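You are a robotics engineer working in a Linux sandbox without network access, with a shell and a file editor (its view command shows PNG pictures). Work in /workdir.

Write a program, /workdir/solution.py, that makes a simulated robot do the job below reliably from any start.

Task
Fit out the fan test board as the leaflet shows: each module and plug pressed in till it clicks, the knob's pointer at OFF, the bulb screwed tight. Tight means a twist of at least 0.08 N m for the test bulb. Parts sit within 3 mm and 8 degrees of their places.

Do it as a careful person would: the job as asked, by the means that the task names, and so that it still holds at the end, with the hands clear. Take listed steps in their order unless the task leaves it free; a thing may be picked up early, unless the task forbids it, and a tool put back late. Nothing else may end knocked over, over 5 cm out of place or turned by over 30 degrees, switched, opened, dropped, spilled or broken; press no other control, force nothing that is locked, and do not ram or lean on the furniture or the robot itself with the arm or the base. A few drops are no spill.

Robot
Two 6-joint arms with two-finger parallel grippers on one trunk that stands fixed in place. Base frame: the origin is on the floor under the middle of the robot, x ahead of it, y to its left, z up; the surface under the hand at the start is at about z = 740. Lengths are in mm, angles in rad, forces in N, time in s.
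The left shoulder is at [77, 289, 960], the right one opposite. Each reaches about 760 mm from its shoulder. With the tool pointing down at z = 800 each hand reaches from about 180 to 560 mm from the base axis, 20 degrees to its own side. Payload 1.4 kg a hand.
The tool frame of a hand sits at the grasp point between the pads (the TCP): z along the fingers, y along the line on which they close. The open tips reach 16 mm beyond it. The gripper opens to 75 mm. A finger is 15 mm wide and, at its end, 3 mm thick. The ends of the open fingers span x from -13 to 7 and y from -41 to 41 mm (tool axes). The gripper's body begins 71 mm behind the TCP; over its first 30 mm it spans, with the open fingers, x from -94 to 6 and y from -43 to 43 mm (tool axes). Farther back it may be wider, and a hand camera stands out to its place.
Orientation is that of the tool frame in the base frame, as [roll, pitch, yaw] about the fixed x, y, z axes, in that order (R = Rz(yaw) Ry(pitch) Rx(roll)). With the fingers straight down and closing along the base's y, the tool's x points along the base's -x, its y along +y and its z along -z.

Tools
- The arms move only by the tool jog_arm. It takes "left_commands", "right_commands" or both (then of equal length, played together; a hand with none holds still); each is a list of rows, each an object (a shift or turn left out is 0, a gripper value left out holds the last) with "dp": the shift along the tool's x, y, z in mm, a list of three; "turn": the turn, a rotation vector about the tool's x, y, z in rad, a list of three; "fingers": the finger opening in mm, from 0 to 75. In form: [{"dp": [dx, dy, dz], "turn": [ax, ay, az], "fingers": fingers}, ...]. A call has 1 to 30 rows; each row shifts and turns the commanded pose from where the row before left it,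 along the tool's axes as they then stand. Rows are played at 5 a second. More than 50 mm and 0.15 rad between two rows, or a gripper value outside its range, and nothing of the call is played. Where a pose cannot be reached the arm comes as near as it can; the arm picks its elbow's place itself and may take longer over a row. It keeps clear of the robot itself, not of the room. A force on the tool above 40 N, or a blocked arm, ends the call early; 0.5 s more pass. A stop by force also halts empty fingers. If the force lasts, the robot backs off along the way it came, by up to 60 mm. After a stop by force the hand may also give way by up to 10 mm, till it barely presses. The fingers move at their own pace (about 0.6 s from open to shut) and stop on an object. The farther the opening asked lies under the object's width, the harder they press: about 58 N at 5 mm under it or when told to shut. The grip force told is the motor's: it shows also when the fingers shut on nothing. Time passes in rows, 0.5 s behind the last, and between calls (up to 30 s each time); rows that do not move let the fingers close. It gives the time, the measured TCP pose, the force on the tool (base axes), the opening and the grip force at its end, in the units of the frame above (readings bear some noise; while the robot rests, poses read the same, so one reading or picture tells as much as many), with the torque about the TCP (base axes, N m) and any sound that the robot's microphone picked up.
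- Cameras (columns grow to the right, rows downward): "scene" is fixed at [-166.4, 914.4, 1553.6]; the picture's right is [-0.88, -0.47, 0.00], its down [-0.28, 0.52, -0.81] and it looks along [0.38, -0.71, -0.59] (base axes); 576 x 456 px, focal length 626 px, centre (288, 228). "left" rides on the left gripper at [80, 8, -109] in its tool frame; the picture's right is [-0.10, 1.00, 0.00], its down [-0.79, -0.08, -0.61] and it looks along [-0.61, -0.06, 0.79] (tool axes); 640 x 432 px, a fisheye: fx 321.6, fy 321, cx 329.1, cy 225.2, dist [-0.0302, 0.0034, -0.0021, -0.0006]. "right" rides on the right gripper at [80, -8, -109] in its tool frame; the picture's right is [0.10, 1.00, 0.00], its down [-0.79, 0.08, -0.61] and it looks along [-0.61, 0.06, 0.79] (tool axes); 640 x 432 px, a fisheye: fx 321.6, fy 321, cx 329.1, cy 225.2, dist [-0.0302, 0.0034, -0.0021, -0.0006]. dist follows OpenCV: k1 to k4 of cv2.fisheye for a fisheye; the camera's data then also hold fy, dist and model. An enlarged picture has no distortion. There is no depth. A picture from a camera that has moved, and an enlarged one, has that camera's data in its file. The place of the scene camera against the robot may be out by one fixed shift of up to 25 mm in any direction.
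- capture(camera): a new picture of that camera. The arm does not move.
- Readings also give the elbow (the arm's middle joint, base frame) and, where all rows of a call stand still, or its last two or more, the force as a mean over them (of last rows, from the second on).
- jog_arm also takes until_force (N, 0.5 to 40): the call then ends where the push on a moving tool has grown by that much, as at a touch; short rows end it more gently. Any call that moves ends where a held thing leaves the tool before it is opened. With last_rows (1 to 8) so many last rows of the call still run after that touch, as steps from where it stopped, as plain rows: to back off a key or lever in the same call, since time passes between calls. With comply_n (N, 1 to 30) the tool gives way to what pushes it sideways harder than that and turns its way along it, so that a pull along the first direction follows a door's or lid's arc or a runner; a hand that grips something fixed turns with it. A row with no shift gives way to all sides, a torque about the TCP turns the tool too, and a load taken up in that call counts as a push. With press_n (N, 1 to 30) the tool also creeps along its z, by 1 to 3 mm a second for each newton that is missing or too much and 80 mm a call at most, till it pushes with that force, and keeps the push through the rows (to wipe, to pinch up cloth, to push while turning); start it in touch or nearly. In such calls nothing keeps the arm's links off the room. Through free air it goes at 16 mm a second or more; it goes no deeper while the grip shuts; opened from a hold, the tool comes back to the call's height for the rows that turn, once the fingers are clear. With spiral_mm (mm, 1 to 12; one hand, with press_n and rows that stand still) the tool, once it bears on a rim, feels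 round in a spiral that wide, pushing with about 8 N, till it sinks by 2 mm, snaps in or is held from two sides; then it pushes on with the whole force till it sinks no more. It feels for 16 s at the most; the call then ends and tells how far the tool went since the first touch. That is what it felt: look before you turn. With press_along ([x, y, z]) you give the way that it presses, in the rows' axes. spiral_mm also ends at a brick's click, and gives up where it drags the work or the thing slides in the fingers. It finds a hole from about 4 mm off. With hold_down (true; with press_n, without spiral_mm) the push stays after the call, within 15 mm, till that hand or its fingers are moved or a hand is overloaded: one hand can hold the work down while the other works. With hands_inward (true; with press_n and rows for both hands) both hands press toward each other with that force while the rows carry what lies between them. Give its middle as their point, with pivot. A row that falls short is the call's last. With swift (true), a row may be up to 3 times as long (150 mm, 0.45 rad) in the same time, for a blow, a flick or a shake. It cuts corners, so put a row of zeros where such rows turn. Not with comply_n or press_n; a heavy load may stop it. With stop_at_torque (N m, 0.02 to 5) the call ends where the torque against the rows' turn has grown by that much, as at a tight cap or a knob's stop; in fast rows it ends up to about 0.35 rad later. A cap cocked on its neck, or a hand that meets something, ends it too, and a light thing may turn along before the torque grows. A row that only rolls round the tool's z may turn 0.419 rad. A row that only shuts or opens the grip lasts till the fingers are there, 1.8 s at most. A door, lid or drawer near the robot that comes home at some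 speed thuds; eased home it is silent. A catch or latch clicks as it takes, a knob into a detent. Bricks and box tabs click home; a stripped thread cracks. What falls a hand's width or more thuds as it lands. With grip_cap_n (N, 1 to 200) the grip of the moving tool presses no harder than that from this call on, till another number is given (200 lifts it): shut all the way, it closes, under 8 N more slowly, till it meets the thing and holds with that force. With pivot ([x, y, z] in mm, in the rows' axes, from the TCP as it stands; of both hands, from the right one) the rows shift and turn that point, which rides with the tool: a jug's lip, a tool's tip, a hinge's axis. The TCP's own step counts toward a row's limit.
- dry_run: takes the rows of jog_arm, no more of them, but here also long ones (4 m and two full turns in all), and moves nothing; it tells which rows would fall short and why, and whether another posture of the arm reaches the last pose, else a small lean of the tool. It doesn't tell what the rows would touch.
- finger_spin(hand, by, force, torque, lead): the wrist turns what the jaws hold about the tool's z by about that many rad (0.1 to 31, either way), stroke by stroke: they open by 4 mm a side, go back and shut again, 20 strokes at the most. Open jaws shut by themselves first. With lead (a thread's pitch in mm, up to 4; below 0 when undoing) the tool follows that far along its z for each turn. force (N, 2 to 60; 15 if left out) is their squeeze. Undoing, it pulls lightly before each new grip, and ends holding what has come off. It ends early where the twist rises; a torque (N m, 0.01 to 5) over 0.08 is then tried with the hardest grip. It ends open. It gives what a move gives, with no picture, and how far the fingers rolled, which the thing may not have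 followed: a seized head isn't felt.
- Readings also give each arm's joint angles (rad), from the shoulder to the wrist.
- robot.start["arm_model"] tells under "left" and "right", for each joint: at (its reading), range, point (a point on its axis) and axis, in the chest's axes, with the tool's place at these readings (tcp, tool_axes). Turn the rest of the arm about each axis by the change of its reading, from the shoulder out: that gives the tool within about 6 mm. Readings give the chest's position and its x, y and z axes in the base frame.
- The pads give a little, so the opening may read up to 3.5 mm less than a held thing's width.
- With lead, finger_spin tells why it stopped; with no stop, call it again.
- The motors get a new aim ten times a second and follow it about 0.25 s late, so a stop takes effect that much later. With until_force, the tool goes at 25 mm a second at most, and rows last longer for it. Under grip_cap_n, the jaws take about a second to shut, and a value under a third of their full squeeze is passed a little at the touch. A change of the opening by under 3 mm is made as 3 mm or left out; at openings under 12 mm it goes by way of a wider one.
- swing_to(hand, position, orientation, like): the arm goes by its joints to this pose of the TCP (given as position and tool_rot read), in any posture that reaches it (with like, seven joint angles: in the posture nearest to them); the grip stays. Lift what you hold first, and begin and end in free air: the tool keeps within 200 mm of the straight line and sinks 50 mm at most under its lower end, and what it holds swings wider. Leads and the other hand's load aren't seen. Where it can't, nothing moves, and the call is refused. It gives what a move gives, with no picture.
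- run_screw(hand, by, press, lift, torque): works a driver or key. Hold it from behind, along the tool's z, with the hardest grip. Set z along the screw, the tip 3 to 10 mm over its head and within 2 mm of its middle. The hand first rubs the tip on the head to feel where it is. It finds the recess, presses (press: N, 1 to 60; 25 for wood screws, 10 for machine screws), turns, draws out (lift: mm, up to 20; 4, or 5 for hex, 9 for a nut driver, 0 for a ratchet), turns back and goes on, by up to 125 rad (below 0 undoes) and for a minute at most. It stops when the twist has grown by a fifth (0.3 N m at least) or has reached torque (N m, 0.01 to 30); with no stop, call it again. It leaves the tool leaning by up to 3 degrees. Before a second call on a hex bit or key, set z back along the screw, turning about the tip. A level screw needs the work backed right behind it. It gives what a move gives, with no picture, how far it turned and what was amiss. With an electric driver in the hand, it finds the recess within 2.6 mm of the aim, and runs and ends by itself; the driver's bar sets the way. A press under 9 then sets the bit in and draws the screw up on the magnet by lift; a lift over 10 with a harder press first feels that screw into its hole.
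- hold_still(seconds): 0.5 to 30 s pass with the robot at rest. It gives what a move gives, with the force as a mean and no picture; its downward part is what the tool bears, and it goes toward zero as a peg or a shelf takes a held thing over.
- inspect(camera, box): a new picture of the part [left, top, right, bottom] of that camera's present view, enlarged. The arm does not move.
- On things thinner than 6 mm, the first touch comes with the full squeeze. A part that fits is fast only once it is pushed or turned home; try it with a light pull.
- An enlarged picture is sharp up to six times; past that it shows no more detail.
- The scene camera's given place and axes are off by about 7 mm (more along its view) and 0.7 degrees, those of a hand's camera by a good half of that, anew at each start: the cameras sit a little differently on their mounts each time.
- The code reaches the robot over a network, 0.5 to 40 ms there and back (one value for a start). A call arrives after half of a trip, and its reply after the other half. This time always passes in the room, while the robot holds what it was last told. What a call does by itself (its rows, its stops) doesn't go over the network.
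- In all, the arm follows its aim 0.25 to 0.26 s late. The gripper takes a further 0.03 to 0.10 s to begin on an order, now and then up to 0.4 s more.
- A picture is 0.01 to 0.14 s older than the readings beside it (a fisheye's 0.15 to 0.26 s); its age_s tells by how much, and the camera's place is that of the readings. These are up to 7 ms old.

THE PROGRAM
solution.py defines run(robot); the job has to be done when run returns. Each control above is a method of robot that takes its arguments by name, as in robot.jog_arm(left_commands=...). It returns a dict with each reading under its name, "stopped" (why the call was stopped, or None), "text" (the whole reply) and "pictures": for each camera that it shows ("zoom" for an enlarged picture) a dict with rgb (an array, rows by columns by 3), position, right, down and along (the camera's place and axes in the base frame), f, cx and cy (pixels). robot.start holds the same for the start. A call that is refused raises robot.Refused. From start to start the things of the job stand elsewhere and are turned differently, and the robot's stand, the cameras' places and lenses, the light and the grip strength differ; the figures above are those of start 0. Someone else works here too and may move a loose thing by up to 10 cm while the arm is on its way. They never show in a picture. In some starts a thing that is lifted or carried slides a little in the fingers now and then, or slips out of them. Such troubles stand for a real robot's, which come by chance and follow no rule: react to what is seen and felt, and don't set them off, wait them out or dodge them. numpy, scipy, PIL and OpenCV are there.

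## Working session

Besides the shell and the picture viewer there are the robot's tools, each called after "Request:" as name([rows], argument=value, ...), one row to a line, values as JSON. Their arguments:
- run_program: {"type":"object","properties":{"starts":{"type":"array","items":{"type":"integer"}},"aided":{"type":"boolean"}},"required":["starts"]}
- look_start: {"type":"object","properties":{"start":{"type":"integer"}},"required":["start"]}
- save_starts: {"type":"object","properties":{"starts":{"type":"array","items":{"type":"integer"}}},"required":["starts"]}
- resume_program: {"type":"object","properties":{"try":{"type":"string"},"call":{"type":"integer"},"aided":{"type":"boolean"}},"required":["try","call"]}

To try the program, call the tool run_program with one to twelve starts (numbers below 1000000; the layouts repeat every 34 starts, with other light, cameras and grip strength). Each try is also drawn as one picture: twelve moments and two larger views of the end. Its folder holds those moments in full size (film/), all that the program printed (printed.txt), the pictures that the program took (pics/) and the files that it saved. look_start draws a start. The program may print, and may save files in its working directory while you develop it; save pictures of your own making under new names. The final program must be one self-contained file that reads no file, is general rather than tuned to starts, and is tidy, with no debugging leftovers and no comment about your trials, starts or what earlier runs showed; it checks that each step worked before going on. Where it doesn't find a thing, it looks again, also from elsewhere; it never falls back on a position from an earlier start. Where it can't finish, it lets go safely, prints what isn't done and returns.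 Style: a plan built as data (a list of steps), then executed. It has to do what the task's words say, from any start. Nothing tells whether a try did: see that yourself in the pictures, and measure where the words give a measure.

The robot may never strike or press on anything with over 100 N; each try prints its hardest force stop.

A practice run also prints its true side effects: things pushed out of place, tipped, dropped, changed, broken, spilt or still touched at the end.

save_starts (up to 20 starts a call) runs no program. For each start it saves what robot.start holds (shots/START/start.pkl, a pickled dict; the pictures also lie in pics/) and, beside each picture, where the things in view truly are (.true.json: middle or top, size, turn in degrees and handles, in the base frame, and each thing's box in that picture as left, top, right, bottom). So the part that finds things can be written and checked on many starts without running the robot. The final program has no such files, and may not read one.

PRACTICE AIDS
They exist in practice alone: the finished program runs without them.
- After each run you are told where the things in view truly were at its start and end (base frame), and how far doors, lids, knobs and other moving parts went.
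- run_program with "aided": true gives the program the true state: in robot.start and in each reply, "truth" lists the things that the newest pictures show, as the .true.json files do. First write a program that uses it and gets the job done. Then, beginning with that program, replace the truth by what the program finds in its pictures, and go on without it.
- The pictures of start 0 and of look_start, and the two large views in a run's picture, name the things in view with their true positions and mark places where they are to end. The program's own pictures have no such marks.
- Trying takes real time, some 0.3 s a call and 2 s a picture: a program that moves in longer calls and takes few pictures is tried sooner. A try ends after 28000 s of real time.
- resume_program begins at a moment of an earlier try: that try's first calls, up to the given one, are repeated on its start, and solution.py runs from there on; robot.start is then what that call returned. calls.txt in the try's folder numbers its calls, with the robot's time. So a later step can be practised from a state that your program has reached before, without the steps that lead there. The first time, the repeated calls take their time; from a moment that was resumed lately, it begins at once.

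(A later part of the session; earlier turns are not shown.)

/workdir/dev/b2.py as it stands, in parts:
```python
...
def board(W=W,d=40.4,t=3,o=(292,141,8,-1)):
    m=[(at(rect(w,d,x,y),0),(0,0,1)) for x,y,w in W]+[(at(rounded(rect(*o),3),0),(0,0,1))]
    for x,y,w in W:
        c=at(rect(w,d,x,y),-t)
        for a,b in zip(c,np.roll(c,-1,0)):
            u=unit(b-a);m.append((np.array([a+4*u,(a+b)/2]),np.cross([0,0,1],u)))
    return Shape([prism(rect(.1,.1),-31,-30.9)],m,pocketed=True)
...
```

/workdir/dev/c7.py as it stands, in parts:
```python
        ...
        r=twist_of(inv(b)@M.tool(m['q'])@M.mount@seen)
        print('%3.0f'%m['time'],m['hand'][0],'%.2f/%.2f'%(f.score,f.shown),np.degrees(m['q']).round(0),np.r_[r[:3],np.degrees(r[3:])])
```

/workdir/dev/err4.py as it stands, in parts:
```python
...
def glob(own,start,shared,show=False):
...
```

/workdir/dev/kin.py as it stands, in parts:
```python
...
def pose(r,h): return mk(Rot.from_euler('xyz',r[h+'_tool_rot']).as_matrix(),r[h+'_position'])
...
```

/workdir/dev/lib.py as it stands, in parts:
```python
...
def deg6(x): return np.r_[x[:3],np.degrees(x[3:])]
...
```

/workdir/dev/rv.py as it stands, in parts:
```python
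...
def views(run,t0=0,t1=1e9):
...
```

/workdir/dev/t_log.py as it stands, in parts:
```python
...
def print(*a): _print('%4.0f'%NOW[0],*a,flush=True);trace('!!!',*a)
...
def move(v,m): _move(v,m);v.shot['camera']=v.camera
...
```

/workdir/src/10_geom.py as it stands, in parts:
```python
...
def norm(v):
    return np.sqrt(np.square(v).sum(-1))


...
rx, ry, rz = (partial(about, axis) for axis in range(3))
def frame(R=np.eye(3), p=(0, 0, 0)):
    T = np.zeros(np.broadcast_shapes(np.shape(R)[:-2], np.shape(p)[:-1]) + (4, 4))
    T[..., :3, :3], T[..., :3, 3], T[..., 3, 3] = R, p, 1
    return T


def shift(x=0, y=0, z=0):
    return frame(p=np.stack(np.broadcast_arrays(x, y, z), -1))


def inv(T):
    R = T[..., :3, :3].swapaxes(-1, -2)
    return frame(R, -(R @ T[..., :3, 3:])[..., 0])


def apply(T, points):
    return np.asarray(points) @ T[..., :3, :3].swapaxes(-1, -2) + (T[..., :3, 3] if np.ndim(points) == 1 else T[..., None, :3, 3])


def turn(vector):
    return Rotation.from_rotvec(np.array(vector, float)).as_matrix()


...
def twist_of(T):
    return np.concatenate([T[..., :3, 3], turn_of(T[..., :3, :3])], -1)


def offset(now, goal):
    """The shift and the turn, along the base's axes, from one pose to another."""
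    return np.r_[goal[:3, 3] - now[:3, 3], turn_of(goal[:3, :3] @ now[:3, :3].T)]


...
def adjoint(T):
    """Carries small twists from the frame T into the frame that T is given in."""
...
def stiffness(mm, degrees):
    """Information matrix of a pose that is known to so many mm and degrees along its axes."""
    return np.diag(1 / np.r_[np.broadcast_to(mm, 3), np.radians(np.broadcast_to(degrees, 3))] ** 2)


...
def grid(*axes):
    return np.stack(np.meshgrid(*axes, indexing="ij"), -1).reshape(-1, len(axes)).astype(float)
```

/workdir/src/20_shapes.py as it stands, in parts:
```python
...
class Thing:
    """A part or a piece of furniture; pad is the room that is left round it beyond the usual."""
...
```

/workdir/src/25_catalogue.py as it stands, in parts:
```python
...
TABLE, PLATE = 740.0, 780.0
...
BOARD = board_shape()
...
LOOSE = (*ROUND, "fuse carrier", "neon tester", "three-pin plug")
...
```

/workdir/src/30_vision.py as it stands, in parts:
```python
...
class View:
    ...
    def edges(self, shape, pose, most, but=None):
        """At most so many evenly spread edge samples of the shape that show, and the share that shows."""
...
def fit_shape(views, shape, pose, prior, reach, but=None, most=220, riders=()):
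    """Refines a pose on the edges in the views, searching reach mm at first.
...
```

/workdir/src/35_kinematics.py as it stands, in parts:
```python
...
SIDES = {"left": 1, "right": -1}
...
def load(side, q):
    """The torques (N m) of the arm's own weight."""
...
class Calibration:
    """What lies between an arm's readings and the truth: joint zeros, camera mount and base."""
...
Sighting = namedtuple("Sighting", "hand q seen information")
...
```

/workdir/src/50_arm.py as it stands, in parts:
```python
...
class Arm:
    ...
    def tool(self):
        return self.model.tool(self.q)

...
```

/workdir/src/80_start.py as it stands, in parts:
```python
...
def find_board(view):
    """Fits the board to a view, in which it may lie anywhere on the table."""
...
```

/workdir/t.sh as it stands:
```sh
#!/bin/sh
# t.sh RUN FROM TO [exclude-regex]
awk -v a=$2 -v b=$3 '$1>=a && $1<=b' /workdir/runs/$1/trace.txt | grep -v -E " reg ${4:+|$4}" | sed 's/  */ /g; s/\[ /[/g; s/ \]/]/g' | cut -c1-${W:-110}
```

```bash
cd /workdir; cat dev/rv.py | head -30; cat > dev/c8.py <<'EOF'
"""posterior spread of the calibration at a stretched posture"""
from dev.rv import *
np.set_printoptions(precision=1,suppress=True,linewidth=170)
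def post(S,errors,board,hand):
    def misfit(e,moved):
        model=Calibration(SIDES[hand],e);q,seen=(np.array([s[k] for s in S if s.hand==hand]) for k in (1,2))
        return twist_of(inv(model.tool(q)@model.mount@seen)@board@frame(rz(moved[3]),moved[:3]))
    x=np.r_[errors,0,0,0,0];step=1e-5;slop=np.radians([0.08,0.04,0.04,0.04,0.05,0.05])
    normal=np.diag(1/np.r_[Calibration.SPREAD,100,100,1e-3,1]**2)
    r=np.stack([misfit(y[:17],y[17:]) for y in x+np.vstack([np.zeros(21),np.eye(21)*step])],-1)
    for s,off,J in zip([s for s in S if s.hand==hand],r[...,0],(r[...,1:]-r[...,:1])/step):
        W=np.linalg.inv(np.linalg.inv(s.information)+J[:,:6]*slop**2@J[:,:6].T);W=W/(1+off@W@off/12);normal+=J.T@W@J
    return np.linalg.inv(normal)
def spread(C,errors,board,hand,q):
    def f(y):
        m=Calibration(SIDES[hand],y[:17]);return board@inv(board@frame(rz(y[20]),y[17:20]))@m.tool(q)
    x=np.r_[errors,0,0,0,0];T=f(x);J=np.array([offset(T,f(x+d))/1e-5 for d in np.eye(21)*1e-5]).T
    return deg6(np.sqrt(np.diag(J@C@J.T)))
if __name__=='__main__':
  for run in sys.argv[1:]:
    L,V=views(run,0,92);b=L['board'];print(run,b[:2,3]);S=[]
    for v in V[1:]:
        m=v.shot;f=find_board(v)
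        if f.score>.55: S.append(Sighting(m['hand'],m['q'],inv(v.camera)@f.pose,f.information))
    for hand in SIDES:
        C=post(S,L['errors'][hand],b,hand);Q=np.array([s.q for s in S if s.hand==hand])
        print(hand,len(Q),'q3 min',np.degrees(Q[:,2].min()).round(),'errors',np.degrees(L['errors'][hand][:6]),L['errors'][hand][6:9],L['errors'][hand][12:15],np.degrees(L['errors'][hand][15:]))
        for q in ([-20,66,40,40,90,0],[10,45,70,50,90,0]): print('   ',q,spread(C,L['errors'][hand],b,hand,np.radians(q)))
EOF
python3 -m dev.c8 032_start17 032_start5 032_start7; grep -n "carrier" runs/032_start17/trace.txt | head -40
```

```text
"""views of a logged run"""
from dev.lib import *
def views(run,t0=0,t1=1e9):
    run='/workdir/runs/'+run
    L=pickle.load(open(run+'/log.pkl','rb'));files=sorted(glob.glob(run+'/pics/*_zoom.png'),key=lambda f:int(f.split('/')[-1].split('_')[0]));out=[]
    for m,f in zip(L['shots'],files):
        if t0<=m['time']<=t1:
            j=json.load(open(f[:-3]+'json'));j['rgb']=np.ascontiguousarray(cv2.imread(f)[...,::-1]);j.update(f=m['f'],cx=m['cx'],cy=m['cy'])
            T=m['camera']@inv(Calibration(SIDES[m['hand']],L['errors'][m['hand']]).mount) if 'errors' in L else np.eye(4)
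            v=View(j,m['camera'],finger_covers(T,m['gap'],1.0),m['white']);v.shot=m;out.append(v)
    return L,out
def mosaic(views,board,z,low=(-300,-560),high=(380,560),step=1.1):
    X,Y=np.meshgrid(np.arange(high[0],low[0],-step),np.arange(high[1],low[1],-step),indexing='ij')
    P=np.stack([X+board[0,3],Y+board[1,3],np.full_like(X,z)],-1);best=np.zeros(X.shape);im=np.zeros(X.shape+(3,),np.uint8)
    for v in views:
        uv=v.pixels(P).astype(np.float32);w=unit(v.camera[:3,3]-P)[...,2]*((uv>1)&(uv<v.size-2)).all(-1)
        r=cv2.remap(v.rgb,uv,None,cv2.INTER_LINEAR);m=w>best;im[m]=r[m];best[m]=w[m]
    return np.ascontiguousarray(im[...,::-1])
def survey_views(run):
    L,V=views(run,0,400);V=[v for v in V if not v.shot['parts']];return L,V[19:] if len(V)>=36 else V[-18:]
if __name__=='__main__':
    L,V=survey_views(sys.argv[1]);print(len(V));cv2.imwrite('tmp/m.png',mosaic(V,L['board'],755))
032_start17 [436.1 -48.5]
left 6 q3 min 44.0 errors [-2.3  0.2  0.8  1.7  1.8  0.3] [-5.7 -3.2 -1.2] [ 2.1  1.8 -3.9] [ 0.1 -0.3]
    [-20, 66, 40, 40, 90, 0] [1.2 1.1 1.4 0.2 0.1 0.2]
    [10, 45, 70, 50, 90, 0] [0.5 0.7 0.8 0.1 0.1 0.3]
right 10 q3 min 59.0 errors [ 3.2 -0.6 -0.5 -5.2 -0.3  2.3] [-1.  -0.2 -0.3] [-2.1 -1.9 -2.2] [-0.2  0.7]
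    [-20, 66, 40, 40, 90, 0] [0.7 0.7 0.7 0.2 0.1 0.2]
    [10, 45, 70, 50, 90, 0] [0.3 0.5 0.5 0.1 0.1 0.3]
032_start5 [460.2  79.5]
left 8 q3 min 41.0 errors [-0.6 -0.3  0.7  4.  -1.6  1.9] [ 1.  -3.3  3.7] [ 0.3  3.9 -6.5] [0.3 0.1]
    [-20, 66, 40, 40, 90, 0] [0.8 0.7 0.8 0.2 0.1 0.2]
    [10, 45, 70, 50, 90, 0] [0.3 0.5 0.6 0.1 0.1 0.3]
right 9 q3 min 36.0 errors [ 0.1  0.9 -0.7  3.9 -1.5 -0.5] [ 0.3 -0.8  5.5] [-0.3 -4.  -2.9] [-0.2  0.2]
    [-20, 66, 40, 40, 90, 0] [1.  0.8 1.3 0.2 0.1 0.2]
    [10, 45, 70, 50, 90, 0] [0.5 0.6 0.8 0.1 0.1 0.3]
032_start7 [575.8  34.9]
left 9 q3 min 38.0 errors [-0.7 -0.3  0.4  1.   0.5  1.3] [1.6 1.7 0.6] [ 0.8 -1.3 -5. ] [0.1 0.2]
    [-20, 66, 40, 40, 90, 0] [1.  0.6 1.1 0.2 0.1 0.2]
    [10, 45, 70, 50, 90, 0] [0.5 0.4 0.7 0.1 0.1 0.3]
right 12 q3 min 41.0 errors [ 1.3 -0.1  0.3 -1.8  1.4 -2. ] [-1.5 -1.3 -3.4] [-0.8  1.3 -2.2] [0.1 0.2]
    [-20, 66, 40, 40, 90, 0] [1.1 0.6 1.2 0.2 0.1 0.2]
    [10, 45, 70, 50, 90, 0] [0.6 0.4 0.7 0.1 0.1 0.3]
26: 156 late fuse carrier 2.5
330: 975 ===== fuse carrier
331: 975 fuse carrier right cost 7.5 38@101 w38 FETCH
335: 992 !!! fuse carrier: the fuse carrier isn't where it was
337: 997   seen fuse carrier 0.50 0.51 [543. -51. 746.] 0.01 True True
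338: 997 found 0 [] missing ['fuse carrier']
339: 997   seen fuse carrier 0.52 0.55 [543. -51. 746.] 0.01 True True
340: 997 found 0 [] missing ['fuse carrier']
342:1013   seen fuse carrier 0.53 0.58 [543. -51. 746.] 0.01 True True
343:1013   seen fuse carrier 0.55 0.64 [542. -54. 746.] -0.0 True True
344:1013   seen fuse carrier 0.55 0.64 [542. -54. 746.] -0.0 True True
345:1013 found 1 [('fuse carrier', [542.0, -54.0, 746.0])] missing []
346:1013 late fuse carrier 2.5
347:1013 fuse carrier right cost 8.3 34@104 w39 FETCH
352:1038 !!! fuse carrier: the fuse carrier isn't where it was
354:1040 found 0 [] missing ['fuse carrier']
355:1040   seen fuse carrier 0.46 0.43 [ 418. -131.  810.] 0.15 True True
356:1040 found 0 [] missing ['fuse carrier']
358:1054 found 0 [] missing ['fuse carrier']
359:1054 found 0 [] missing ['fuse carrier']
378:1136   seen fuse carrier 0.54 0.73 [543. -51. 748.] 0.0 True True
379:1136   seen fuse carrier 0.56 0.68 [542. -51. 748.] 0.0 True True
380:1136   seen fuse carrier 0.52 0.68 [544. -50. 750.] 0.0 True True
381:1136   seen fuse carrier 0.53 0.65 [543. -51. 748.] -0.0 True True
382:1136   seen fuse carrier 0.60 0.72 [542. -52. 748.] -0.0 True True
383:1136   seen fuse carrier 0.51 0.65 [543. -50. 749.] -0.0 True True
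384:1136   seen fuse carrier 0.60 0.72 [542. -52. 748.] -0.0 True True
385:1136 found 1 [('fuse carrier', [542.0, -52.0, 748.0])] missing []
386:1136 late fuse carrier 2.5
387:1136 fuse carrier right cost 7.8 12@22 w21 FETCH
396:1203 !!! fuse carrier: the fingers missed the fuse carrier
402:1231 !!! fuse carrier: the fingers missed the fuse carrier
408:1258 !!! fuse carrier: the fingers missed the fuse carrier
414:1285 !!! fuse carrier: the fingers missed the fuse carrier
420:1312 !!! fuse carrier: the fingers missed the fuse carrier
426:1339 !!! fuse carrier: the fingers missed the fuse carrier
427:1345 !!! FAILED fuse carrier Trouble("the fuse carrier couldn't be fitted")
```

```bash
cd /workdir; W=150 ./t.sh 032_start17 930 1460 "seen|found" | head -120
```

```text
 931 stroke 40 [0.3 -0.1 -0.3 0.1 0.1 0.1] 0
 934 stroke 60 [0.1 -0.1 -0.2 0.1 -0.1 0.5] 0
 936 stroke 80 [0.6 -1.2 -0.3 -0.4 0.3 1.] 0
 942 in seat 0.77 shown 0.82 [-0.2 0. -0.4 -0. 0.9 -0.]
 945 at grip [-0.3 0.2 -0. -0.1 0.1 0.1] 58.4 44.0
 950 stroke 20 [1.2 -0.9 -0.5 -0. -0.1 0.8] 0
 954 in seat 0.76 shown 0.81 [-0.2 0. -0.3 0.1 0.8 -0.]
 958 at grip [0.4 -0.2 0.2 -0.4 0.3 -0.1] 58.4 44.0
 963 stroke 20 [2.4 -0.3 0. -0.3 -0.3 1.] 0
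 966 in seat 0.75 shown 0.81 [-0.2 0.1 -0.3 0.2 0.9 -0.]
 970 at grip [0.7 -0.3 0.5 -0.4 0.1 0.1] 58.4 44.0
 975 ===== fuse carrier
 975 fuse carrier right cost 7.5 38@101 w38 FETCH
 992 again 0.10: 0.30 0.46
 992 again 0.10: 0.41 0.59
 992 locate 0.10 shown 0.75 [7.4 -3.8 0.9 0.2 0.4 -1.6]
 992 !!! fuse carrier: the fuse carrier isn't where it was
 997 vantage 0.31 right [-0. 0. 1.] 320.0
1013 vantage -0.12 left [-0. 0.2 1.] 320.0
1013 late fuse carrier 2.5
1013 fuse carrier right cost 8.3 34@104 w39 FETCH
1038 vantage 2.11 right [-0. 0.1 1.] 220.0
1038 again 0.15: 0.39 0.63
1038 again 0.57: 0.53 0.84
1038 locate 0.37 shown 0.90 [-15.3 -0.7 -2.4 -49.2 172.4 0.9]
1038 !!! fuse carrier: the fuse carrier isn't where it was
1040 vantage 0.11 right [-0. -0.2 1.] 320.0
1054 vantage -0.12 left [-0. 0.2 1.] 320.0
1072 vantage 0.80 right [0. -0. 1.] 320.0
1075 vantage -0.79 right [0. -0. 1.] 320.0
1079 vantage -0.33 right [-0.7 0.2 0.7] 320.0
1084 vantage 0.67 right [-0.1 -0.2 1.] 320.0
1087 vantage 0.88 right [-0. -0. 1.] 320.0
1089 vantage 1.04 right [0. -0. 1.] 320.0
1094 vantage 0.88 right [0. 0. 1.] 320.0
1097 vantage 1.05 right [0. 0. 1.] 320.0
1101 vantage 0.01 right [-0.6 0. 0.8] 320.0
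1109 vantage 0.89 left [0. 0. 1.] 320.0
1112 vantage -1.21 left [0.1 0.2 1.] 320.0
1117 vantage -0.61 left [-0.8 0.2 0.5] 320.0
1123 vantage 0.47 left [-0.2 -0.1 1.] 320.0
1126 vantage 0.09 left [0.1 0.1 1.] 320.0
1128 vantage 0.89 left [0.1 0.1 1.] 320.0
1131 vantage 1.07 left [-0. -0. 1.] 320.0
1133 vantage 1.05 left [-0. -0. 1.] 320.0
1136 vantage 0.61 left [-0.2 -0.2 1.] 370.0
1136 late fuse carrier 2.5
1136 fuse carrier right cost 7.8 12@22 w21 FETCH
1160 locate 0.74 shown 0.88 [3. 3.9 1.4 -0.4 0.2 0.3]
1178 at grip [-0.7 -0.3 -1.3 0.4 0.2 0.1] 27.2 21.027927
1180 held 0.62 shown 0.48 [2.8 0.3 11.2 -0.5 44.7 0.2] 
1180 carry ['enter inf', 'hand_over 3.9']
1190 held 0.70 shown 0.34 [0. 0.2 -1.5 -0.5 -2.2 0.5] SLID
1194 offered 0.19 shown 0.53 [-0.1 0.5 -0.2 0. 0.6 0.5] 57@38h 28@-108h
1201 at grip [-1.4 0.9 1.7 -0. 0.3 -0.2] 27.2 18.0
1202 gap 4.0
1203 !!! fuse carrier: the fingers missed the fuse carrier
1208 carry ['enter inf', 'hand_over 4.9', 'put_down 15.1']
1217 held 0.70 shown 0.40 [0.1 0.1 -0.2 -0.1 -0.1 0.] 
1221 offered 0.12 shown 0.51 [-0.2 -0.4 -0. -0.1 -0.2 0.] 36@33h 45@-136h
1228 at grip [0.7 -0.1 1.7 0.4 -0.6 0.] 27.2 18.0
1230 gap 4.0
1231 !!! fuse carrier: the fingers missed the fuse carrier
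1236 carry ['enter inf', 'hand_over 5.9', 'put_down 13.2']
1245 held 0.59 shown 0.30 [-0. -0. -0.1 0. -0.2 0.1] 
1249 offered 0.15 shown 0.55 [0.3 1.7 0.4 0.1 0.2 0.1] 53@37h 30@-126h
1256 at grip [-0.3 0.4 0.9 0.1 0.3 0.1] 27.2 18.0
1257 gap 4.4
1258 !!! fuse carrier: the fingers missed the fuse carrier
1263 carry ['enter inf', 'hand_over 6.9', 'put_down 14.7']
1272 held 0.54 shown 0.34 [-0.4 0.2 0.5 -0.6 0.3 0.6] SLID
1276 offered 0.17 shown 0.53 [-0. 0.1 -0.5 -0.1 0.1 -0.1] 44@23h 46@-112h
1283 at grip [-0.3 0.5 0.9 0.6 -0. -0.1] 27.2 18.0
1284 gap 4.8
1285 !!! fuse carrier: the fingers missed the fuse carrier
1290 carry ['enter inf', 'hand_over 7.9', 'put_down 13.6']
1299 held 0.60 shown 0.24 [0.1 0. -0.1 -0. -0. 0.] 
1304 offered 0.13 shown 0.53 [-1. -0.1 0.4 -0.2 -0.4 -0.2] 32@40h 50@-129h
1310 at grip [0.7 -0.5 0.8 -0.2 -0.1 0.2] 26.8 18.0
1310 gap 3.2
1312 !!! fuse carrier: the fingers missed the fuse carrier
1317 carry ['enter inf', 'hand_over 8.9', 'put_down 12.8']
1325 held 0.69 shown 0.28 [0.6 -0. -1.1 -0. -0. 0.1] SLID
1330 offered 0.13 shown 0.51 [0.7 -0.2 -0.7 -0.3 -0.3 -0.3] 35@52h 47@-120h
1337 at grip [-0.7 0.3 1. -0.4 0.7 0.3] 27.2 18.0
1338 gap 4.8
1339 !!! fuse carrier: the fingers missed the fuse carrier
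1345 !!! FAILED fuse carrier Trouble("the fuse carrier couldn't be fitted")
1354 held 0.67 shown 0.28 [-0.4 0. 0.6 -0.1 -0. 0.2] SLID
1358 put [-0.7 -0.4 -3. -0.1 0.3 -0.1]
1361 ===== knob
1361 knob right cost 0.3 14@-156h w24 
1369 again 0.52: 0.47 0.52
1369 again 0.52: 0.49 0.55
1369 locate 0.52 shown 0.88 [4.6 -2.8 1.2 -0.6 -0.2 -2.4]
1373 at grip [0. 0.6 -0.4 0. 0.3 0.3] 36.0 24.0
1376 held 0.58 shown 0.72 [2.7 0.3 0.3 -0.2 -0.8 1.1] 
1376 carry ['enter 0.3']
1383 held 0.65 shown 0.72 [-0.1 0. 0.1 0.1 0.1 -0.2] 
1388 settled 0.6 [-0.5 -0.1 -1.3 -0. 0.2 -0.]
1388 held 0.64 shown 0.72 [-0. -0. 0. 0. 0.1 -0.1] 
1390 settled 0.7 [-0.6 0.2 -0.9 0.3 0.3 0.]
1393 leaned [-0.2 0.3 -2.8 0. 0.9 0.2]
1397 F 13 [-0.7 2.1 3.1 0.2 0.1 0.3] -1 
1398 F 20 [0.3 -0.1 2.1 0.2 0. -0.1] 0 
1402 ===== capacitor
1402 capacitor right cost 0.4 2@-102 w24 
1408 locate 0.74 shown 1.00 [2.7 0.7 -1.5 3. -0. -0.4]
1413 at grip [-1.2 -1. -0.7 -0.1 0.1 0.2] 39.6 24.0
1416 held 0.72 shown 0.80 [0.4 1. 2.6 0.1 -3.4 0.9] 
1416 carry ['enter inf', 'hand_over inf', 'put_down 5.3']
1421 held 0.71 shown 0.80 [-0. 0. 0. 0. -0. 0.] 
1425 put [-0.7 0.6 -1.1 0.1 0.3 -0.2]
1428 capacitor right cost 0.9 45@90 w24 
1438 locate 0.75 shown 1.00 [2.5 -0.2 -1.4 0.1 -58.8 0.]
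1438 capacitor right cost 0.8 30@92h w23 
1448 locate 0.69 shown 1.00 [1.7 -0.6 1.2 -0.1 -146.1 0.2]
1453 at grip [0.6 -0.9 0.6 -0.3 -0. -0.] 36.8 23.0
1456 held 0.73 shown 0.69 [-1.1 0.2 1.3 -0.6 -1.3 -0.2] 
1456 carry ['enter inf', 'hand_over inf', 'put_down 8.1']
```

```bash
cd /workdir; cat > dev/c9.py <<'EOF'
"""joint-space residual of every shot that shows the board"""
from dev.rv import *
np.set_printoptions(precision=1,suppress=True,linewidth=190)
run=sys.argv[1];t0,t1=map(float,sys.argv[2:4])
L,V=views(run,t0,t1);b=L['board']
for v in V:
    m=v.shot;M=Calibration(SIDES[m['hand']],L['errors'][m['hand']]);cam=M.tool(m['q'])@M.mount;v.move(cam@inv(v.camera))
    parts=[Thing(k,p) for k,p in m['parts']];v.covers=[(t,.4) for t in parts]
    riders=[t for t in parts if t.kind not in LOOSE and abs(t.pose[2,3]-PLATE+16)<.1]
    if v.edges(BOARD,b,200)[1]<.2: continue
    A=adjoint(inv(cam)@b);prior=A.T@stiffness(8,1.5)@A
    f=max((fit_shape([v],BOARD,b@shift(*n),prior,8,most=500,riders=riders) for n in grid([-8,0,8],[-8,0,8])),key=lambda f:f.score)
    true=b@inv(f.pose)@cam
    def g(d): return offset(cam,M.tool(m['q']+d)@M.mount)
    J=np.array([g(d)/1e-5 for d in np.eye(6)*1e-5]).T
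    r=offset(cam,true)
    # information in base-frame offset of the camera
    B=np.array([twist_of(inv(f.pose)@(cam@inv(frame(p=d[:3])@frame(turn(d[3:])@cam[:3,:3],cam[:3,3]))@f.pose)) /1e-5 for d in np.eye(6)*1e-5]).T
    W=B.T@f.information@B
    best=[]
    for j in range(6):
        a=J[:,j];s=a@W@r/(a@W@a);e=r-a*s;best.append((e@W@e,j+1,np.degrees(s)))
    c=min(best)
    print('%4.0f'%m['time'],m['hand'][0],'%.2f/%.2f'%(f.score,f.shown),np.degrees(m['q']).round(0),deg6(r),'chi %.0f -> j%d %.2f chi %.0f'%(r@W@r,c[1],c[2],c[0]),'load',load(SIDES[m['hand']],m['q']))
EOF
python3 -m dev.c9 032_start17 940 1400 | grep " r "
```

```text
(no output)
```

```bash
cd /workdir; python3 -m dev.c9 032_start17 940 1400 2>&1 | tail -40; python3 - <<'EOF'
import pickle
L=pickle.load(open('/workdir/runs/032_start17/log.pkl','rb'));print(len(L['shots']),[round(s['time']) for s in L['shots']][-120:])
EOF
ls runs/032_start17/pics | wc -l; ls runs/032_start17/pics | tail -3
```

```text
189 [476, 480, 482, 498, 505, 509, 516, 535, 542, 548, 552, 571, 578, 585, 590, 609, 622, 627, 632, 651, 658, 665, 668, 685, 698, 706, 712, 742, 764, 788, 807, 827, 850, 869, 894, 916, 942, 954, 966, 992, 997, 1013, 1038, 1040, 1054, 1072, 1075, 1079, 1084, 1087, 1089, 1094, 1097, 1101, 1109, 1112, 1117, 1123, 1126, 1128, 1131, 1133, 1136, 1160, 1180, 1190, 1194, 1217, 1221, 1245, 1249, 1272, 1276, 1299, 1304, 1325, 1330, 1354, 1369, 1376, 1383, 1388, 1408, 1416, 1421, 1438, 1448, 1456, 1460, 1469, 1479, 1493, 1493, 1502, 1502, 1504, 1504, 1526, 1536, 1542, 1547, 1564, 1574, 1574, 1582, 1582, 1588, 1588, 1590, 1590, 1593, 1593, 1622, 1629, 1634, 1638, 1654, 1662, 1669, 1675]
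384
994_zoom.png
997_zoom.json
997_zoom.png
```

```bash
cd /workdir; sed -i 's/if v.edges(BOARD,b,200)\[1\]<.2: continue/if v.edges(BOARD,b,200)[1]<.02: continue/' dev/c9.py; python3 -m dev.c9 032_start17 940 1400 2>&1 | grep " r "| cut -c1-170
```

```text
 992 r 0.54/0.07 [ 15.  70.  34.  74.  51. -86.] [-5.  10.  -3.9  0.7  1.4  0.4] chi 5659 -> j1 1.73 chi 117 load [ 0.  13.6  5.4  0.   0.3 -0. ]
 997 r 0.69/0.12 [  39.   48.   52.   80.  109. -111.] [-0.6 -1.1 -0.2  0.2 -0.1 -0.1] chi 25 -> j3 0.06 chi 9 load [ 0.  11.9  5.4  0.  -0.2 -0. ]
1038 r 0.98/0.03 [ 13.  65.  36.  82.  80. 104.] [-0.9  8.   0.1  0.   0.1  0.1] chi 31 -> j1 0.17 chi 0 load [ 0.  13.2  5.3 -0.1  0.1  0. ]
1040 r 0.65/0.27 [ 2. 58. 42. 85. 60. 93.] [-4.4 -0.5 -1.9  0.1  0.2  0. ] chi 8123 -> j4 0.84 chi 243 load [ 0.  12.6  5.2 -0.1  0.3  0. ]
1072 r 0.64/0.05 [17. 21. 95. 80. 72. 62.] [ 0.   2.  -0.1 -0.2 -0.2  0.1] chi 391 -> j4 -0.24 chi 121 load [ 0.   7.9  4.8 -0.4  0.2  0. ]
1075 r 0.73/0.18 [ 7. 42. 63. 83. 70. 83.] [ 0.8 -0.2 -0.5  0.1  0.2  0. ] chi 64 -> j1 0.05 chi 9 load [ 0.  11.   5.2 -0.2  0.2  0. ]
1079 r 0.76/0.07 [ 30.  50.  50.  65. 112.  42.] [-3.5 -1.4 -2.1  0.2 -0.5 -0. ] chi 1719 -> j3 0.34 chi 44 load [ 0.  12.4  5.7  0.4 -0.2  0. ]
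1084 r 0.66/0.02 [-21.  55.  46.  78.  61. 102.] [-3.   1.5  0.2 -0.  -0.3  0. ] chi 33 -> j4 0.28 chi 2 load [ 0.  12.6  5.4  0.   0.3  0. ]
1087 r 0.79/0.09 [-20.  36.  73.  84.  71.  70.] [-0.6  4.2  1.8 -0.8 -0.2  0.1] chi 3 -> j2 -0.02 chi 3 load [ 0.  10.1  5.  -0.3  0.2  0. ]
1089 r 0.67/0.03 [-20.  15. 103.  82.  77.  39.] [-0.9  0.3  0.6 -0.3 -0.1  0. ] chi 5 -> j5 0.11 chi 1 load [ 0.   6.9  4.7 -0.6  0.1  0. ]
1160 r 0.86/0.03 [23. 65. 41. 66. 91. 15.] [-5.7 -3.1 -2.1  0.2 -1.  -0.1] chi 2163 -> j4 1.07 chi 137 load [ 0.  13.5  5.5  0.2  0.  -0. ]
1180 r 0.95/0.03 [23. 63. 48. 60. 91. 15.] [-6.  -1.8 -0.9  0.  -0.9 -0.1] chi 726 -> j3 0.50 chi 6 load [ 0.  13.3  5.5  0.2  0.  -0. ]
1217 r 0.67/0.05 [ 55.   2. 130.  19. 104. -81.] [-0.2  0.2  4.6 -0.5  0.2 -0.1] chi 19 -> j6 0.28 chi 12 load [ 0.   5.8  5.5  0.7 -0.2  0. ]
1245 r 0.72/0.03 [ 50.   8. 139. -13. 103. -93.] [ 0.5 -2.1  2.5 -0.1  0.3 -0.1] chi 228 -> j1 -0.09 chi 92 load [ 0.   6.3  5.   1.1 -0.1  0. ]
1272 r 0.72/0.03 [ 58.  17. 119.  12. 116. -97.] [-0.4 -2.1  0.2  0.4 -0.  -0.2] chi 44 -> j1 -0.04 chi 15 load [ 0.   8.   5.3  0.8 -0.2  0. ]
1299 r 0.75/0.04 [ 52.  -0. 130.  24.  98. -90.] [ 1.6  0.1  6.7 -0.5  0.9 -0.3] chi 133 -> j1 0.14 chi 14 load [ 0.   5.5  5.5  0.7 -0.1  0. ]
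1325 r 0.84/0.04 [  47.   10.  119.   21.   89. -101.] [-9.4 -1.6  1.4  0.  -0.3 -0.4] chi 6453 -> j6 6.95 chi 922 load [ 0.   7.2  5.6  0.8 -0.   0. ]
1383 r 0.76/0.15 [ 4. 34. 99. 58. 74. 75.] [-1.9  1.6  1.  -0.1 -0.1 -0. ] chi 940 -> j1 0.26 chi 65 load [ 0.   9.3  4.4 -0.3  0.2  0. ]
1388 r 0.74/0.13 [  4.  36. 100.  54.  74.  75.] [-1.9  1.   1.1 -0.1  0.  -0.1] chi 812 -> j1 0.20 chi 256 load [ 0.   9.4  4.3 -0.3  0.2  0. ]
```

```bash
cd /workdir; sed -i 's/    parts=\[Thing(k,p) for k,p in m\[.parts.\]\]/    if m["q"][2]>np.radians(float(sys.argv[4]) if len(sys.argv)>4 else 999): continue\n&/; s/<.02: continue/<.06: continue/' dev/c9.py; for k in 17 18 19 11 1 6; do echo == $k; python3 -m dev.c9 032_start$k 0 3000 50 2>&1 | cut -c1-120 | awk 'NR%2==1' | head -12; done
```

```text
== 17
  43 l 0.88/0.90 [ 24.  51.  44.  81.  60. 100.] [-0.1  0.1  1.3 -0.1 -0.3 -0.1] chi 376 -> j3 -0.25 chi 5 load [-0.  12
1013 l 0.62/0.11 [ 20.  58.  38.  71.  59. 109.] [ 1.2  2.6 -1.5 -0.   0.3  0.2] chi 1446 -> j5 0.35 chi 155 load [-0.  
1054 l 0.63/0.11 [ 20.  57.  41.  69.  59. 109.] [ 0.6  1.4 -1.9  0.1  0.4  0.2] chi 1204 -> j2 0.50 chi 216 load [-0.  
== 18
  36 l 0.83/0.75 [20. 50. 46. 86. 89. 80.] [-1.   0.5 -0.5  0.1 -0.   0. ] chi 270 -> j4 0.19 chi 32 load [-0.  11.9  5.
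  83 r 0.90/0.98 [ 55.  58.  38.  81. 109. -95.] [-1.7 -1.   1.4  0.4 -0.3  0. ] chi 112 -> j3 -0.15 chi 47 load [ 0.  1
 605 l 0.71/0.16 [ 40.  58.  49.  65.  78. -50.] [ 1.4 -0.2  0.7 -0.   0.1 -0.1] chi 319 -> j3 -0.15 chi 61 load [-0.  1
== 19
  55 r 0.86/1.00 [ 20.  57.  37.  82.  49. -84.] [-0.3 -0.1 -0.3  0.1 -0.1  0. ] chi 4 -> j6 -0.07 chi 2 load [ 0.  12.7
  71 r 0.88/0.93 [ 57.  53.  50.  74. 129.  86.] [ 0.5  0.2 -0.3  0.  -0.2  0. ] chi 149 -> j2 -0.11 chi 9 load [ 0.  12
  91 r 0.86/0.24 [ 42.  55.  47.  41. 113.  35.] [ 1.4 -0.7  1.   0.   0.6 -0. ] chi 52 -> j4 0.08 chi 18 load [ 0.  13.
 278 r 0.78/0.60 [ 38.  60.  46.  53. 102.  37.] [-0.8 -0.8  0.   0.1 -0.1  0. ] chi 113 -> j4 0.13 chi 11 load [ 0.  13
 290 r 0.78/0.57 [ 38.  62.  47.  50. 102.  37.] [-1.1 -0.3  0.8  0.  -0.   0.1] chi 222 -> j1 0.08 chi 104 load [ 0.  1
 335 l 0.83/0.31 [ 30.  63.  45.  53.  57. -56.] [-0.3  0.5  0.6  0.1 -0.  -0. ] chi 55 -> j4 0.11 chi 11 load [-0.  13.
 344 l 0.83/0.28 [ 30.  64.  47.  50.  57. -56.] [-1.   1.2 -0.8  0.1  0.1  0. ] chi 1009 -> j3 0.31 chi 26 load [-0.  1
1356 l 0.74/0.06 [24. 57. 37. 58. 87. -5.] [-2.8 -0.3  0.3  0.2 -0.3  0.2] chi 485 -> j4 0.23 chi 16 load [-0.  13.3  6.
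== 11
  80 r 0.89/0.99 [ 52.  50.  48.  81.  99. -98.] [ 0.9 -0.6 -0.3  0.1  0.2  0. ] chi 7 -> j5 0.05 chi 2 load [ 0.  12.  
 142 l 0.88/0.21 [ 38.  52.  44.  55. 103.  20.] [-6.2 -3.8  0.2  0.8 -1.6  0.5] chi 154 -> j2 -0.13 chi 6 load [-0.  12
 311 l 0.82/0.35 [ 41.  60.  47.  52.  69. -46.] [ 0.3  0.8  0.5  0.1 -0.1  0.2] chi 155 -> j1 -0.11 chi 5 load [-0.  13
== 1
  24 l 0.89/0.84 [ 23.  51.  45.  71.  74. -50.] [ 0.1  0.   0.6  0.1 -0.  -0. ] chi 24 -> j5 0.06 chi 3 load [-0.  12.4
  68 r 0.85/0.70 [ 14.  58.  39.  77.  70. 105.] [-1.4  0.   0.6  0.1 -0.3  0.1] chi 27 -> j5 -0.07 chi 4 load [ 0.  12.
  94 r 0.84/0.22 [ 19.  46.  48.  54.  84. -10.] [-2.8  0.2 -1.1 -0.1 -0.6 -0.1] chi 36 -> j2 0.05 chi 17 load [ 0.  12.
 131 l 0.83/0.29 [ 39.  55.  43.  43. 106.  17.] [ 0.1  0.4 -0.6 -0.1  0.1 -0. ] chi 73 -> j2 0.06 chi 3 load [-0.  13.4
 138 l 0.85/0.52 [ 5. 50. 48. 79. 70. 93.] [ 1.  -0.5  0.6  0.2  0.2  0.1] chi 37 -> j1 -0.06 chi 1 load [-0.  12.1  5.4
 230 l 0.82/0.48 [ 23.  65.  46.  46.  49. -63.] [-0.1  0.5  0.1 -0.   0.   0.1] chi 37 -> j1 -0.04 chi 5 load [-0.  13.
 237 l 0.83/0.49 [ 23.  65.  46.  47.  50. -63.] [-0.9 -0.9 -0.4 -0.   0.2  0. ] chi 245 -> j1 0.10 chi 76 load [-0.  13
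 466 l 0.80/0.06 [ 19.  65.  40.  48.  58. -52.] [-1.3  0.8 -0.9 -0.5 -0.7 -0.1] chi 34 -> j6 0.13 chi 17 load [-0.  13.
 536 r 0.64/0.45 [ 38.  66.  37.  62. 100.  37.] [-2.5 -1.4 -3.3 -0.5  0.7 -0.1] chi 3816 -> j3 0.98 chi 14 load [ 0.  1
 547 r 0.67/0.39 [ 38.  66.  37.  62. 100.  36.] [-0.8  0.2 -0.2  0.1  0.1 -0.1] chi 108 -> j2 0.11 chi 34 load [ 0.  13
 561 r 0.68/0.39 [ 38.  70.  30.  66. 100.  36.] [-1.2 -1.2 -0.8 -0.1  0.2 -0.1] chi 555 -> j3 0.37 chi 48 load [ 0.  13
 579 r 0.66/0.43 [ 38.  68.  35.  64. 100.  36.] [-0.6 -1.9 -1.7 -0.3  0.4 -0.3] chi 1334 -> j3 0.55 chi 187 load [ 0.  
== 6
  24 l 0.87/0.99 [  47.   55.   38.   84.   99. -103.] [ 0.9  0.5 -0.7 -0.1  0.3  0. ] chi 14 -> j2 0.07 chi 5 load [-0.
  45 l 0.88/0.85 [ 51.  55.  47.  83. 129.  98.] [-0.6  0.4  0.7 -0.1  0.1 -0.1] chi 17 -> j4 0.05 chi 6 load [-0.  12.4
  93 r 0.82/0.21 [26. 49. 50. 52. 96.  7.] [-6.5 -0.9 -3.5  0.4 -1.9  0.2] chi 43 -> j6 0.20 chi 16 load [ 0.  12.7  6.1
 138 l 0.95/0.19 [ 23.  58.  42.  46.  67. -28.] [-0.4  2.6  6.1  0.7 -0.2  0. ] chi 23 -> j1 -0.07 chi 6 load [-0.  13.
 622 l 0.66/0.10 [ 55.  64.  46.  47. 120.  51.] [ 0.5 -0.3  0.8 -0.1  0.  -0.1] chi 122 -> j3 -0.16 chi 4 load [-0.  13
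 633 l 0.71/0.08 [ 55.  64.  47.  47. 120.  51.] [-0.4 -0.6  0.2  0.   0.1 -0.1] chi 21 -> j1 0.07 chi 5 load [-0.  13.7
 637 l 0.66/0.10 [ 54.  64.  45.  47. 119.  50.] [-0.   0.2  0.4  0.   0.1 -0.1] chi 5 -> j5 0.04 chi 2 load [-0.  13.8 
 682 r 0.74/0.06 [ 38.  57.  48.  40.  78. -20.] [ 1.1 -0.4 -0.2  0.1  0.3  0.1] chi 17 -> j1 -0.03 chi 7 load [ 0.  13.
```

```bash
cd /workdir; cat > dev/c10.py <<'EOF'
"""did the arm move between the last reply and the picture?"""
from dev.lib import *
np.set_printoptions(precision=1,suppress=True,linewidth=190)
run='/workdir/runs/'+sys.argv[1];t0,t1=map(float,sys.argv[2:4])
L=pickle.load(open(run+'/log.pkl','rb'));files=sorted(glob.glob(run+'/pics/*_zoom.json'),key=lambda f:int(f.split('/')[-1].split('_')[0]))
for m,f in zip(L['shots'],files):
    if t0<=m['time']<=t1:
        j=json.load(open(f));h=m['hand'];c=[c for c in L['calls'][:m['call']] if c['hand']==h][-1];r=c['reply']
        told=frame(Rotation.from_euler("xyz",r[h+"_tool_rot"]).as_matrix(),r[h+"_position"])
        raw=np.delete(np.array(r[h+"_joint angles"]),2)
        nxt=[c for c in L['calls'][m['call']:] if c['hand']==h][:1]
        print('%4.0f'%m['time'],h[0],np.degrees(m['q']).round(0),apply(inv(told),np.array(j['position'])),'lead',np.degrees(c['cmd']-raw),'q-raw',np.degrees(m['q']-raw).round(2).tolist(),j.get('age_s'))
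EOF
python3 -m dev.c10 032_start1 520 600;  python3 -m dev.c10 032_start17 985 1200
```

```text
 521 r [ -9.   6. 135.  35.  76. -83.] [  80.5   -9.1 -109.8] lead [-0.1 -0.2 -0.  -0.3 -0.1 -0. ] q-raw [0.15, 0.0, -0.01, 0.0, 0.03, -0.01] 0.201
 528 r [ -9.   6. 135.  34.  76. -83.] [  80.    -8.9 -109.6] lead [ 0.2 -0.2 -0.3  0.3  0.   0. ] q-raw [-0.18, 0.0, -0.01, -0.03, -0.01, 0.0] 0.192
 535 r [ 38.  66.  34.  65. 100.  37.] [  78.8   -8.4 -109.4] lead [ 0.1 -0.2 -0.9  0.8  0.1  0. ] q-raw [-0.04, -0.01, 0.01, -0.04, 0.01, -0.02] 0.216
 536 r [ 38.  66.  37.  62. 100.  37.] [  78.9   -8.1 -109.2] lead [ 0.3  0.  -1.2  0.6  0.2  0. ] q-raw [-0.13, -0.05, -0.02, -0.04, -0.01, 0.0] 0.213
 541 r [ 38.  65.  39.  60. 100.  37.] [  78.8   -8.4 -109.2] lead [ 0.2 -0.5 -0.4  0.4  0.   0. ] q-raw [-0.13, -0.0, -0.13, -0.01, -0.0, -0.01] 0.186
 547 r [ 38.  66.  37.  62. 100.  36.] [  78.9   -8.  -109.3] lead [ 0.2 -0.3  0.1 -0.1  0.1  0. ] q-raw [-0.13, 0.04, 0.0, -0.0, 0.04, -0.0] 0.193
 553 r [ 38.  65.  40.  61. 101.  37.] [  79.1   -8.2 -109.4] lead [ 0.3 -0.1 -1.4  0.2 -0.1  0. ] q-raw [-0.07, -0.02, 0.0, -0.01, 0.01, -0.01] 0.207
 561 r [ 38.  70.  30.  66. 100.  36.] [  79.3   -8.5 -109.1] lead [-0.1 -0.5 -1.2  0.8  0.1  0.3] q-raw [0.18, 0.03, 0.01, -0.03, -0.0, 0.02] 0.189
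 569 r [38. 68. 34. 64. 99. 36.] [  79.    -8.3 -109.3] lead [-0.2 -0.3 -0.2 -0.2  0.1  0. ] q-raw [0.15, -0.01, 0.01, -0.01, 0.11, -0.01] 0.204
 579 r [ 38.  68.  35.  64. 100.  36.] [  79.1   -8.3 -109.4] lead [ 0.  -0.2 -0.   0.  -0.1  0. ] q-raw [0.02, 0.0, 0.01, 0.01, 0.02, -0.0] 0.196
 580 r [ 38.  68.  34.  65. 100.  37.] [  79.3   -8.5 -109.4] lead [-0.1 -0.2 -1.6  0.3  0.   0. ] q-raw [0.09, 0.01, 0.01, -0.01, 0.03, 0.01] 0.191
 590 r [ 38.  66.  38.  61. 100.  36.] [  79.    -7.9 -109.4] lead [-0.1 -0.6  0.1 -0.3  0.   0.1] q-raw [0.18, 0.04, 0.0, -0.0, -0.01, 0.11] 0.216
 992 r [ 15.  70.  34.  74.  51. -86.] [  80.3   -7.3 -109.6] lead [ 0.2 -0.4  2.5 -0.5 -0.  -0.2] q-raw [-0.14, 0.0, -0.01, 0.03, 0.0, -0.0] 0.177
 997 r [  39.   48.   52.   80.  109. -111.] [  79.9   -7.3 -109.6] lead [ 0.2 -0.5 -0.5 -0.   0.  -0.1] q-raw [-0.16, -0.01, -0.01, 0.01, -0.03, 0.02] 0.172
1013 l [ 20.  58.  38.  71.  59. 109.] [  80.2    7.5 -109. ] lead [-0.1 -0.6  1.3  0.2  0.2 -0.1] q-raw [0.13, -0.01, -0.01, -0.02, 0.02, 0.01] 0.16
1038 r [ 13.  65.  36.  82.  80. 104.] [  79.4   -8.3 -109.5] lead [ 0.1  0.1  1.9 -1.7  0.  -0. ] q-raw [-0.1, -0.01, 0.01, 0.1, -0.01, -0.0] 0.183
1040 r [ 2. 58. 42. 85. 60. 93.] [  79.7   -8.5 -109.8] lead [-0.2 -1.   0.  -0.5 -0.1 -0.1] q-raw [0.17, 0.07, 0.02, 0.05, 0.02, -0.01] 0.182
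1054 l [ 20.  57.  41.  69.  59. 109.] [  80.1    7.7 -108.7] lead [ 0.1 -0.  -1.1  1.1  0.2  0.1] q-raw [0.01, -0.04, -0.01, -0.08, 0.02, 0.01] 0.161
1072 r [17. 21. 95. 80. 72. 62.] [  80.2   -8.8 -109.2] lead [ 0.3 -0.2 -0.6 -0.4 -0.1  0. ] q-raw [-0.17, -0.03, -0.03, 0.01, -0.0, -0.01] 0.184
1075 r [ 7. 42. 63. 83. 70. 83.] [  80.1   -8.8 -109.9] lead [-0.4 -0.4 -0.4  0.4 -0.  -0. ] q-raw [0.17, 0.02, 0.0, -0.02, 0.0, 0.01] 0.17
1079 r [ 30.  50.  50.  65. 112.  42.] [  80.4   -8.4 -109.7] lead [ 0.1  0.4 -1.8  0.6 -0.   0. ] q-raw [-0.13, -0.06, -0.01, -0.03, 0.03, 0.0] 0.194
1084 r [-21.  55.  46.  78.  61. 102.] [  79.4   -8.3 -109.5] lead [-0.1 -0.4 -0.8  0.7  0.1  0.2] q-raw [0.07, -0.02, -0.01, -0.03, -0.04, 0.01] 0.188
1087 r [-20.  36.  73.  84.  71.  70.] [  80.    -8.4 -109.8] lead [ 0.4 -0.6  0.4  0.   0.   0.4] q-raw [-0.18, 0.02, -0.01, -0.0, 0.01, -0.01] 0.184
1089 r [-20.  15. 103.  82.  77.  39.] [  80.3   -9.  -109.4] lead [-0.3 -0.1  0.3  1.4  0.1 -0. ] q-raw [0.17, -0.0, -0.02, -0.09, 0.01, 0.0] 0.181
1094 r [-11.  16. 102.  82. 106. -54.] [  80.7   -7.7 -109.2] lead [ 0.1 -0.7  0.4 -0.4  0.1 -0.1] q-raw [-0.08, 0.04, -0.0, 0.02, -0.05, -0.03] 0.184
1097 r [ -5.  36.  72.  84. 110. -78.] [  80.9   -7.6 -109.4] lead [ 0.2 -0.6  0.2 -0.5  0.  -0.1] q-raw [-0.14, 0.01, 0.0, 0.03, -0.01, -0.01] 0.191
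1101 r [-20.  50.  45.  73.  84. -19.] [  80.8   -8.3 -109.7] lead [-0.3  0.1 -1.1 -0.1 -0.   0. ] q-raw [0.18, -0.04, -0.01, 0.0, 0.02, 0.01] 0.194
1109 l [47. 42. 61. 76. 67. 89.] [  80.1    6.8 -108.9] lead [ 0.1 -0.1 -0.8  0.2  0.1 -0.2] q-raw [0.03, -0.04, -0.01, -0.02, -0.02, -0.01] 0.172
1112 l [ 29.  54.  46.  71.  58. 103.] [  80.2    7.2 -109. ] lead [-0.4 -0.4  0.1 -0.3  0.  -0.1] q-raw [0.16, -0.03, -0.02, 0.01, 0.03, 0.01] 0.182
1117 l [ 48.  50.  57.  35. 106.  25.] [  80.     7.3 -108.7] lead [ 0.2 -0.3 -0.5  0.2  0.1 -0. ] q-raw [-0.14, -0.03, -0.02, -0.03, 0.01, 0.01] 0.162
1123 l [  42.   54.   46.   66.  116. -113.] [  80.2    8.6 -109.1] lead [-0.2 -0.  -0.7  0.3 -0.1 -0.1] q-raw [0.17, -0.01, 0.01, -0.02, 0.06, -0.0] 0.166
1126 l [ 44.  35.  66.  75.  97. -94.] [  80.2    8.5 -109.1] lead [ 0.2  0.4 -0.8  0.5  0.   0.1] q-raw [-0.12, -0.03, 0.01, -0.03, 0.01, 0.0] 0.17
1128 l [ 64.  17.  92.  74.  95. -59.] [  79.9    8.9 -109.1] lead [ 0.2 -0.1  0.2 -0.4  0.2  0.2] q-raw [-0.16, 0.01, 0.01, 0.03, -0.04, 0.01] 0.176
1131 l [ 44.   7. 110.  74. 102. -48.] [  79.6    8.  -109. ] lead [-0.2 -0.1  0.3 -0.2  0.1  0.1] q-raw [0.15, -0.01, -0.01, 0.01, 0.02, 0.0] 0.179
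1133 l [ 30.  28.  83.  72. 107. -77.] [  79.6    8.2 -109.3] lead [-0.2 -0.3 -0.1 -0.1 -0.1  0.1] q-raw [0.13, 0.03, 0.01, 0.01, 0.03, 0.0] 0.162
1136 l [  26.   38.   64.   65.  116. -114.] [  79.5    8.3 -109.1] lead [-0.1 -0.4 -0.3 -0.  -0.1 -0.1] q-raw [0.18, -0.02, -0.02, -0.02, 0.0, -0.01] 0.175
1160 r [23. 65. 41. 66. 91. 15.] [  80.6   -8.4 -109.5] lead [-0.  -0.2  1.4 -0.5 -0.1 -0.2] q-raw [-0.03, -0.03, -0.02, 0.02, 0.03, 0.01] 0.169
1180 r [23. 63. 48. 60. 91. 15.] [  80.8   -8.3 -109.5] lead [-0.2 -0.1 -0.8  0.6 -0.1 -0. ] q-raw [0.18, -0.05, -0.01, -0.03, -0.01, -0.0] 0.195
1190 r [  50.   17.  134.  -22.  103. -101.] [  80.1   -7.6 -110.1] lead [ 0.2 -0.4 -0.3 -0.5 -0.1 -0.3] q-raw [-0.15, -0.02, -0.04, -0.0, 0.02, -0.01] 0.184
1194 l [19. 32. 83. 64. 59. 93.] [  80.3    7.5 -108.9] lead [ 0.  -0.1 -0.6  0.3 -0.  -0.2] q-raw [0.01, -0.04, -0.02, -0.03, -0.0, -0.0] 0.161
```

```bash
cd /workdir; cat > dev/c11.py <<'EOF'
"""drift of an arm after its last reply, seen in the other arm's next reply"""
from dev.lib import *
np.set_printoptions(precision=2,suppress=True,linewidth=190)
rows=[]
for run in sorted(glob.glob('runs/03[12]_start*')):
    L=pickle.load(open(run+'/log.pkl','rb'));C=L['calls']
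    for a,b in zip(C,C[1:]):
        if a['hand']!=b['hand']:
            h=a['hand'];qa,qb=(np.delete(np.array(c['reply'][h+"_joint angles"]),2) for c in (a,b))
            rows.append(np.r_[np.degrees(qa[2]),np.degrees(qb-qa),norm(np.subtract(a['reply'][h+'_position'],b['reply'][h+'_position'])),np.degrees(a['cmd']-qa)[2]])
R=np.array(rows)
for lo,hi in ((0,45),(45,55),(55,70),(70,90),(90,200)):
    r=R[(R[:,0]>=lo)&(R[:,0]<hi)];print(lo,hi,len(r),'rms deg',np.sqrt((r[:,1:7]**2).mean(0)),'mm pct',np.percentile(r[:,7],[50,90,100]))
print(R[R[:,0]<50])
EOF
python3 -m dev.c11; python3 - <<'EOF'
import json,glob
f=sorted(glob.glob('/workdir/runs/032_start17/pics/*_zoom.json'))[0];print(json.load(open(f)))
EOF
sed -n 100,104p runs/032_start17/calls.txt | cut -c1-250
```

```text
0 45 2 rms deg [0.   0.04 0.   0.   0.   0.  ] mm pct [0.42 0.64 0.7 ]
45 55 9 rms deg [0.   0.05 0.08 0.05 0.05 0.  ] mm pct [0.17 0.6  0.65]
55 70 33 rms deg [0.04 0.04 0.06 0.03 0.02 0.04] mm pct [0.24 0.64 0.84]
70 90 47 rms deg [0.05 0.03 0.05 0.05 0.   0.02] mm pct [0.14 0.44 0.51]
90 200 424 rms deg [0.04 0.02 0.04 0.03 0.02 0.02] mm pct [0.14 0.28 0.59]
[[48.41  0.    0.    0.    0.    0.    0.    0.28  0.89]
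 [49.68  0.    0.    0.11  0.    0.    0.    0.24  0.21]
 [45.72  0.    0.    0.    0.    0.    0.    0.14 -0.02]
 [38.27  0.   -0.06  0.    0.    0.    0.    0.7  -1.86]
 [45.89  0.    0.11 -0.11  0.11 -0.11  0.    0.14 -0.54]
 [43.77  0.    0.    0.    0.    0.    0.    0.14  0.08]
 [48.82  0.    0.    0.   -0.11  0.    0.    0.14 -0.45]]
{'position': [268.5, 146.1, 1080.3], 'right': [0.3299, 0.9434, 0.0349], 'down': [0.4151, -0.1781, 0.8921], 'along': [0.8478, -0.2799, -0.4504], 'f': 334.2, 'cx': 408.1, 'cy': 522.4, 'age_s': 0.174}
100 197.0 s jog_arm
101 198.1 s jog_arm
102 199.2 s jog_arm
103 200.4 s jog_arm
104 200.4 s inspect
```

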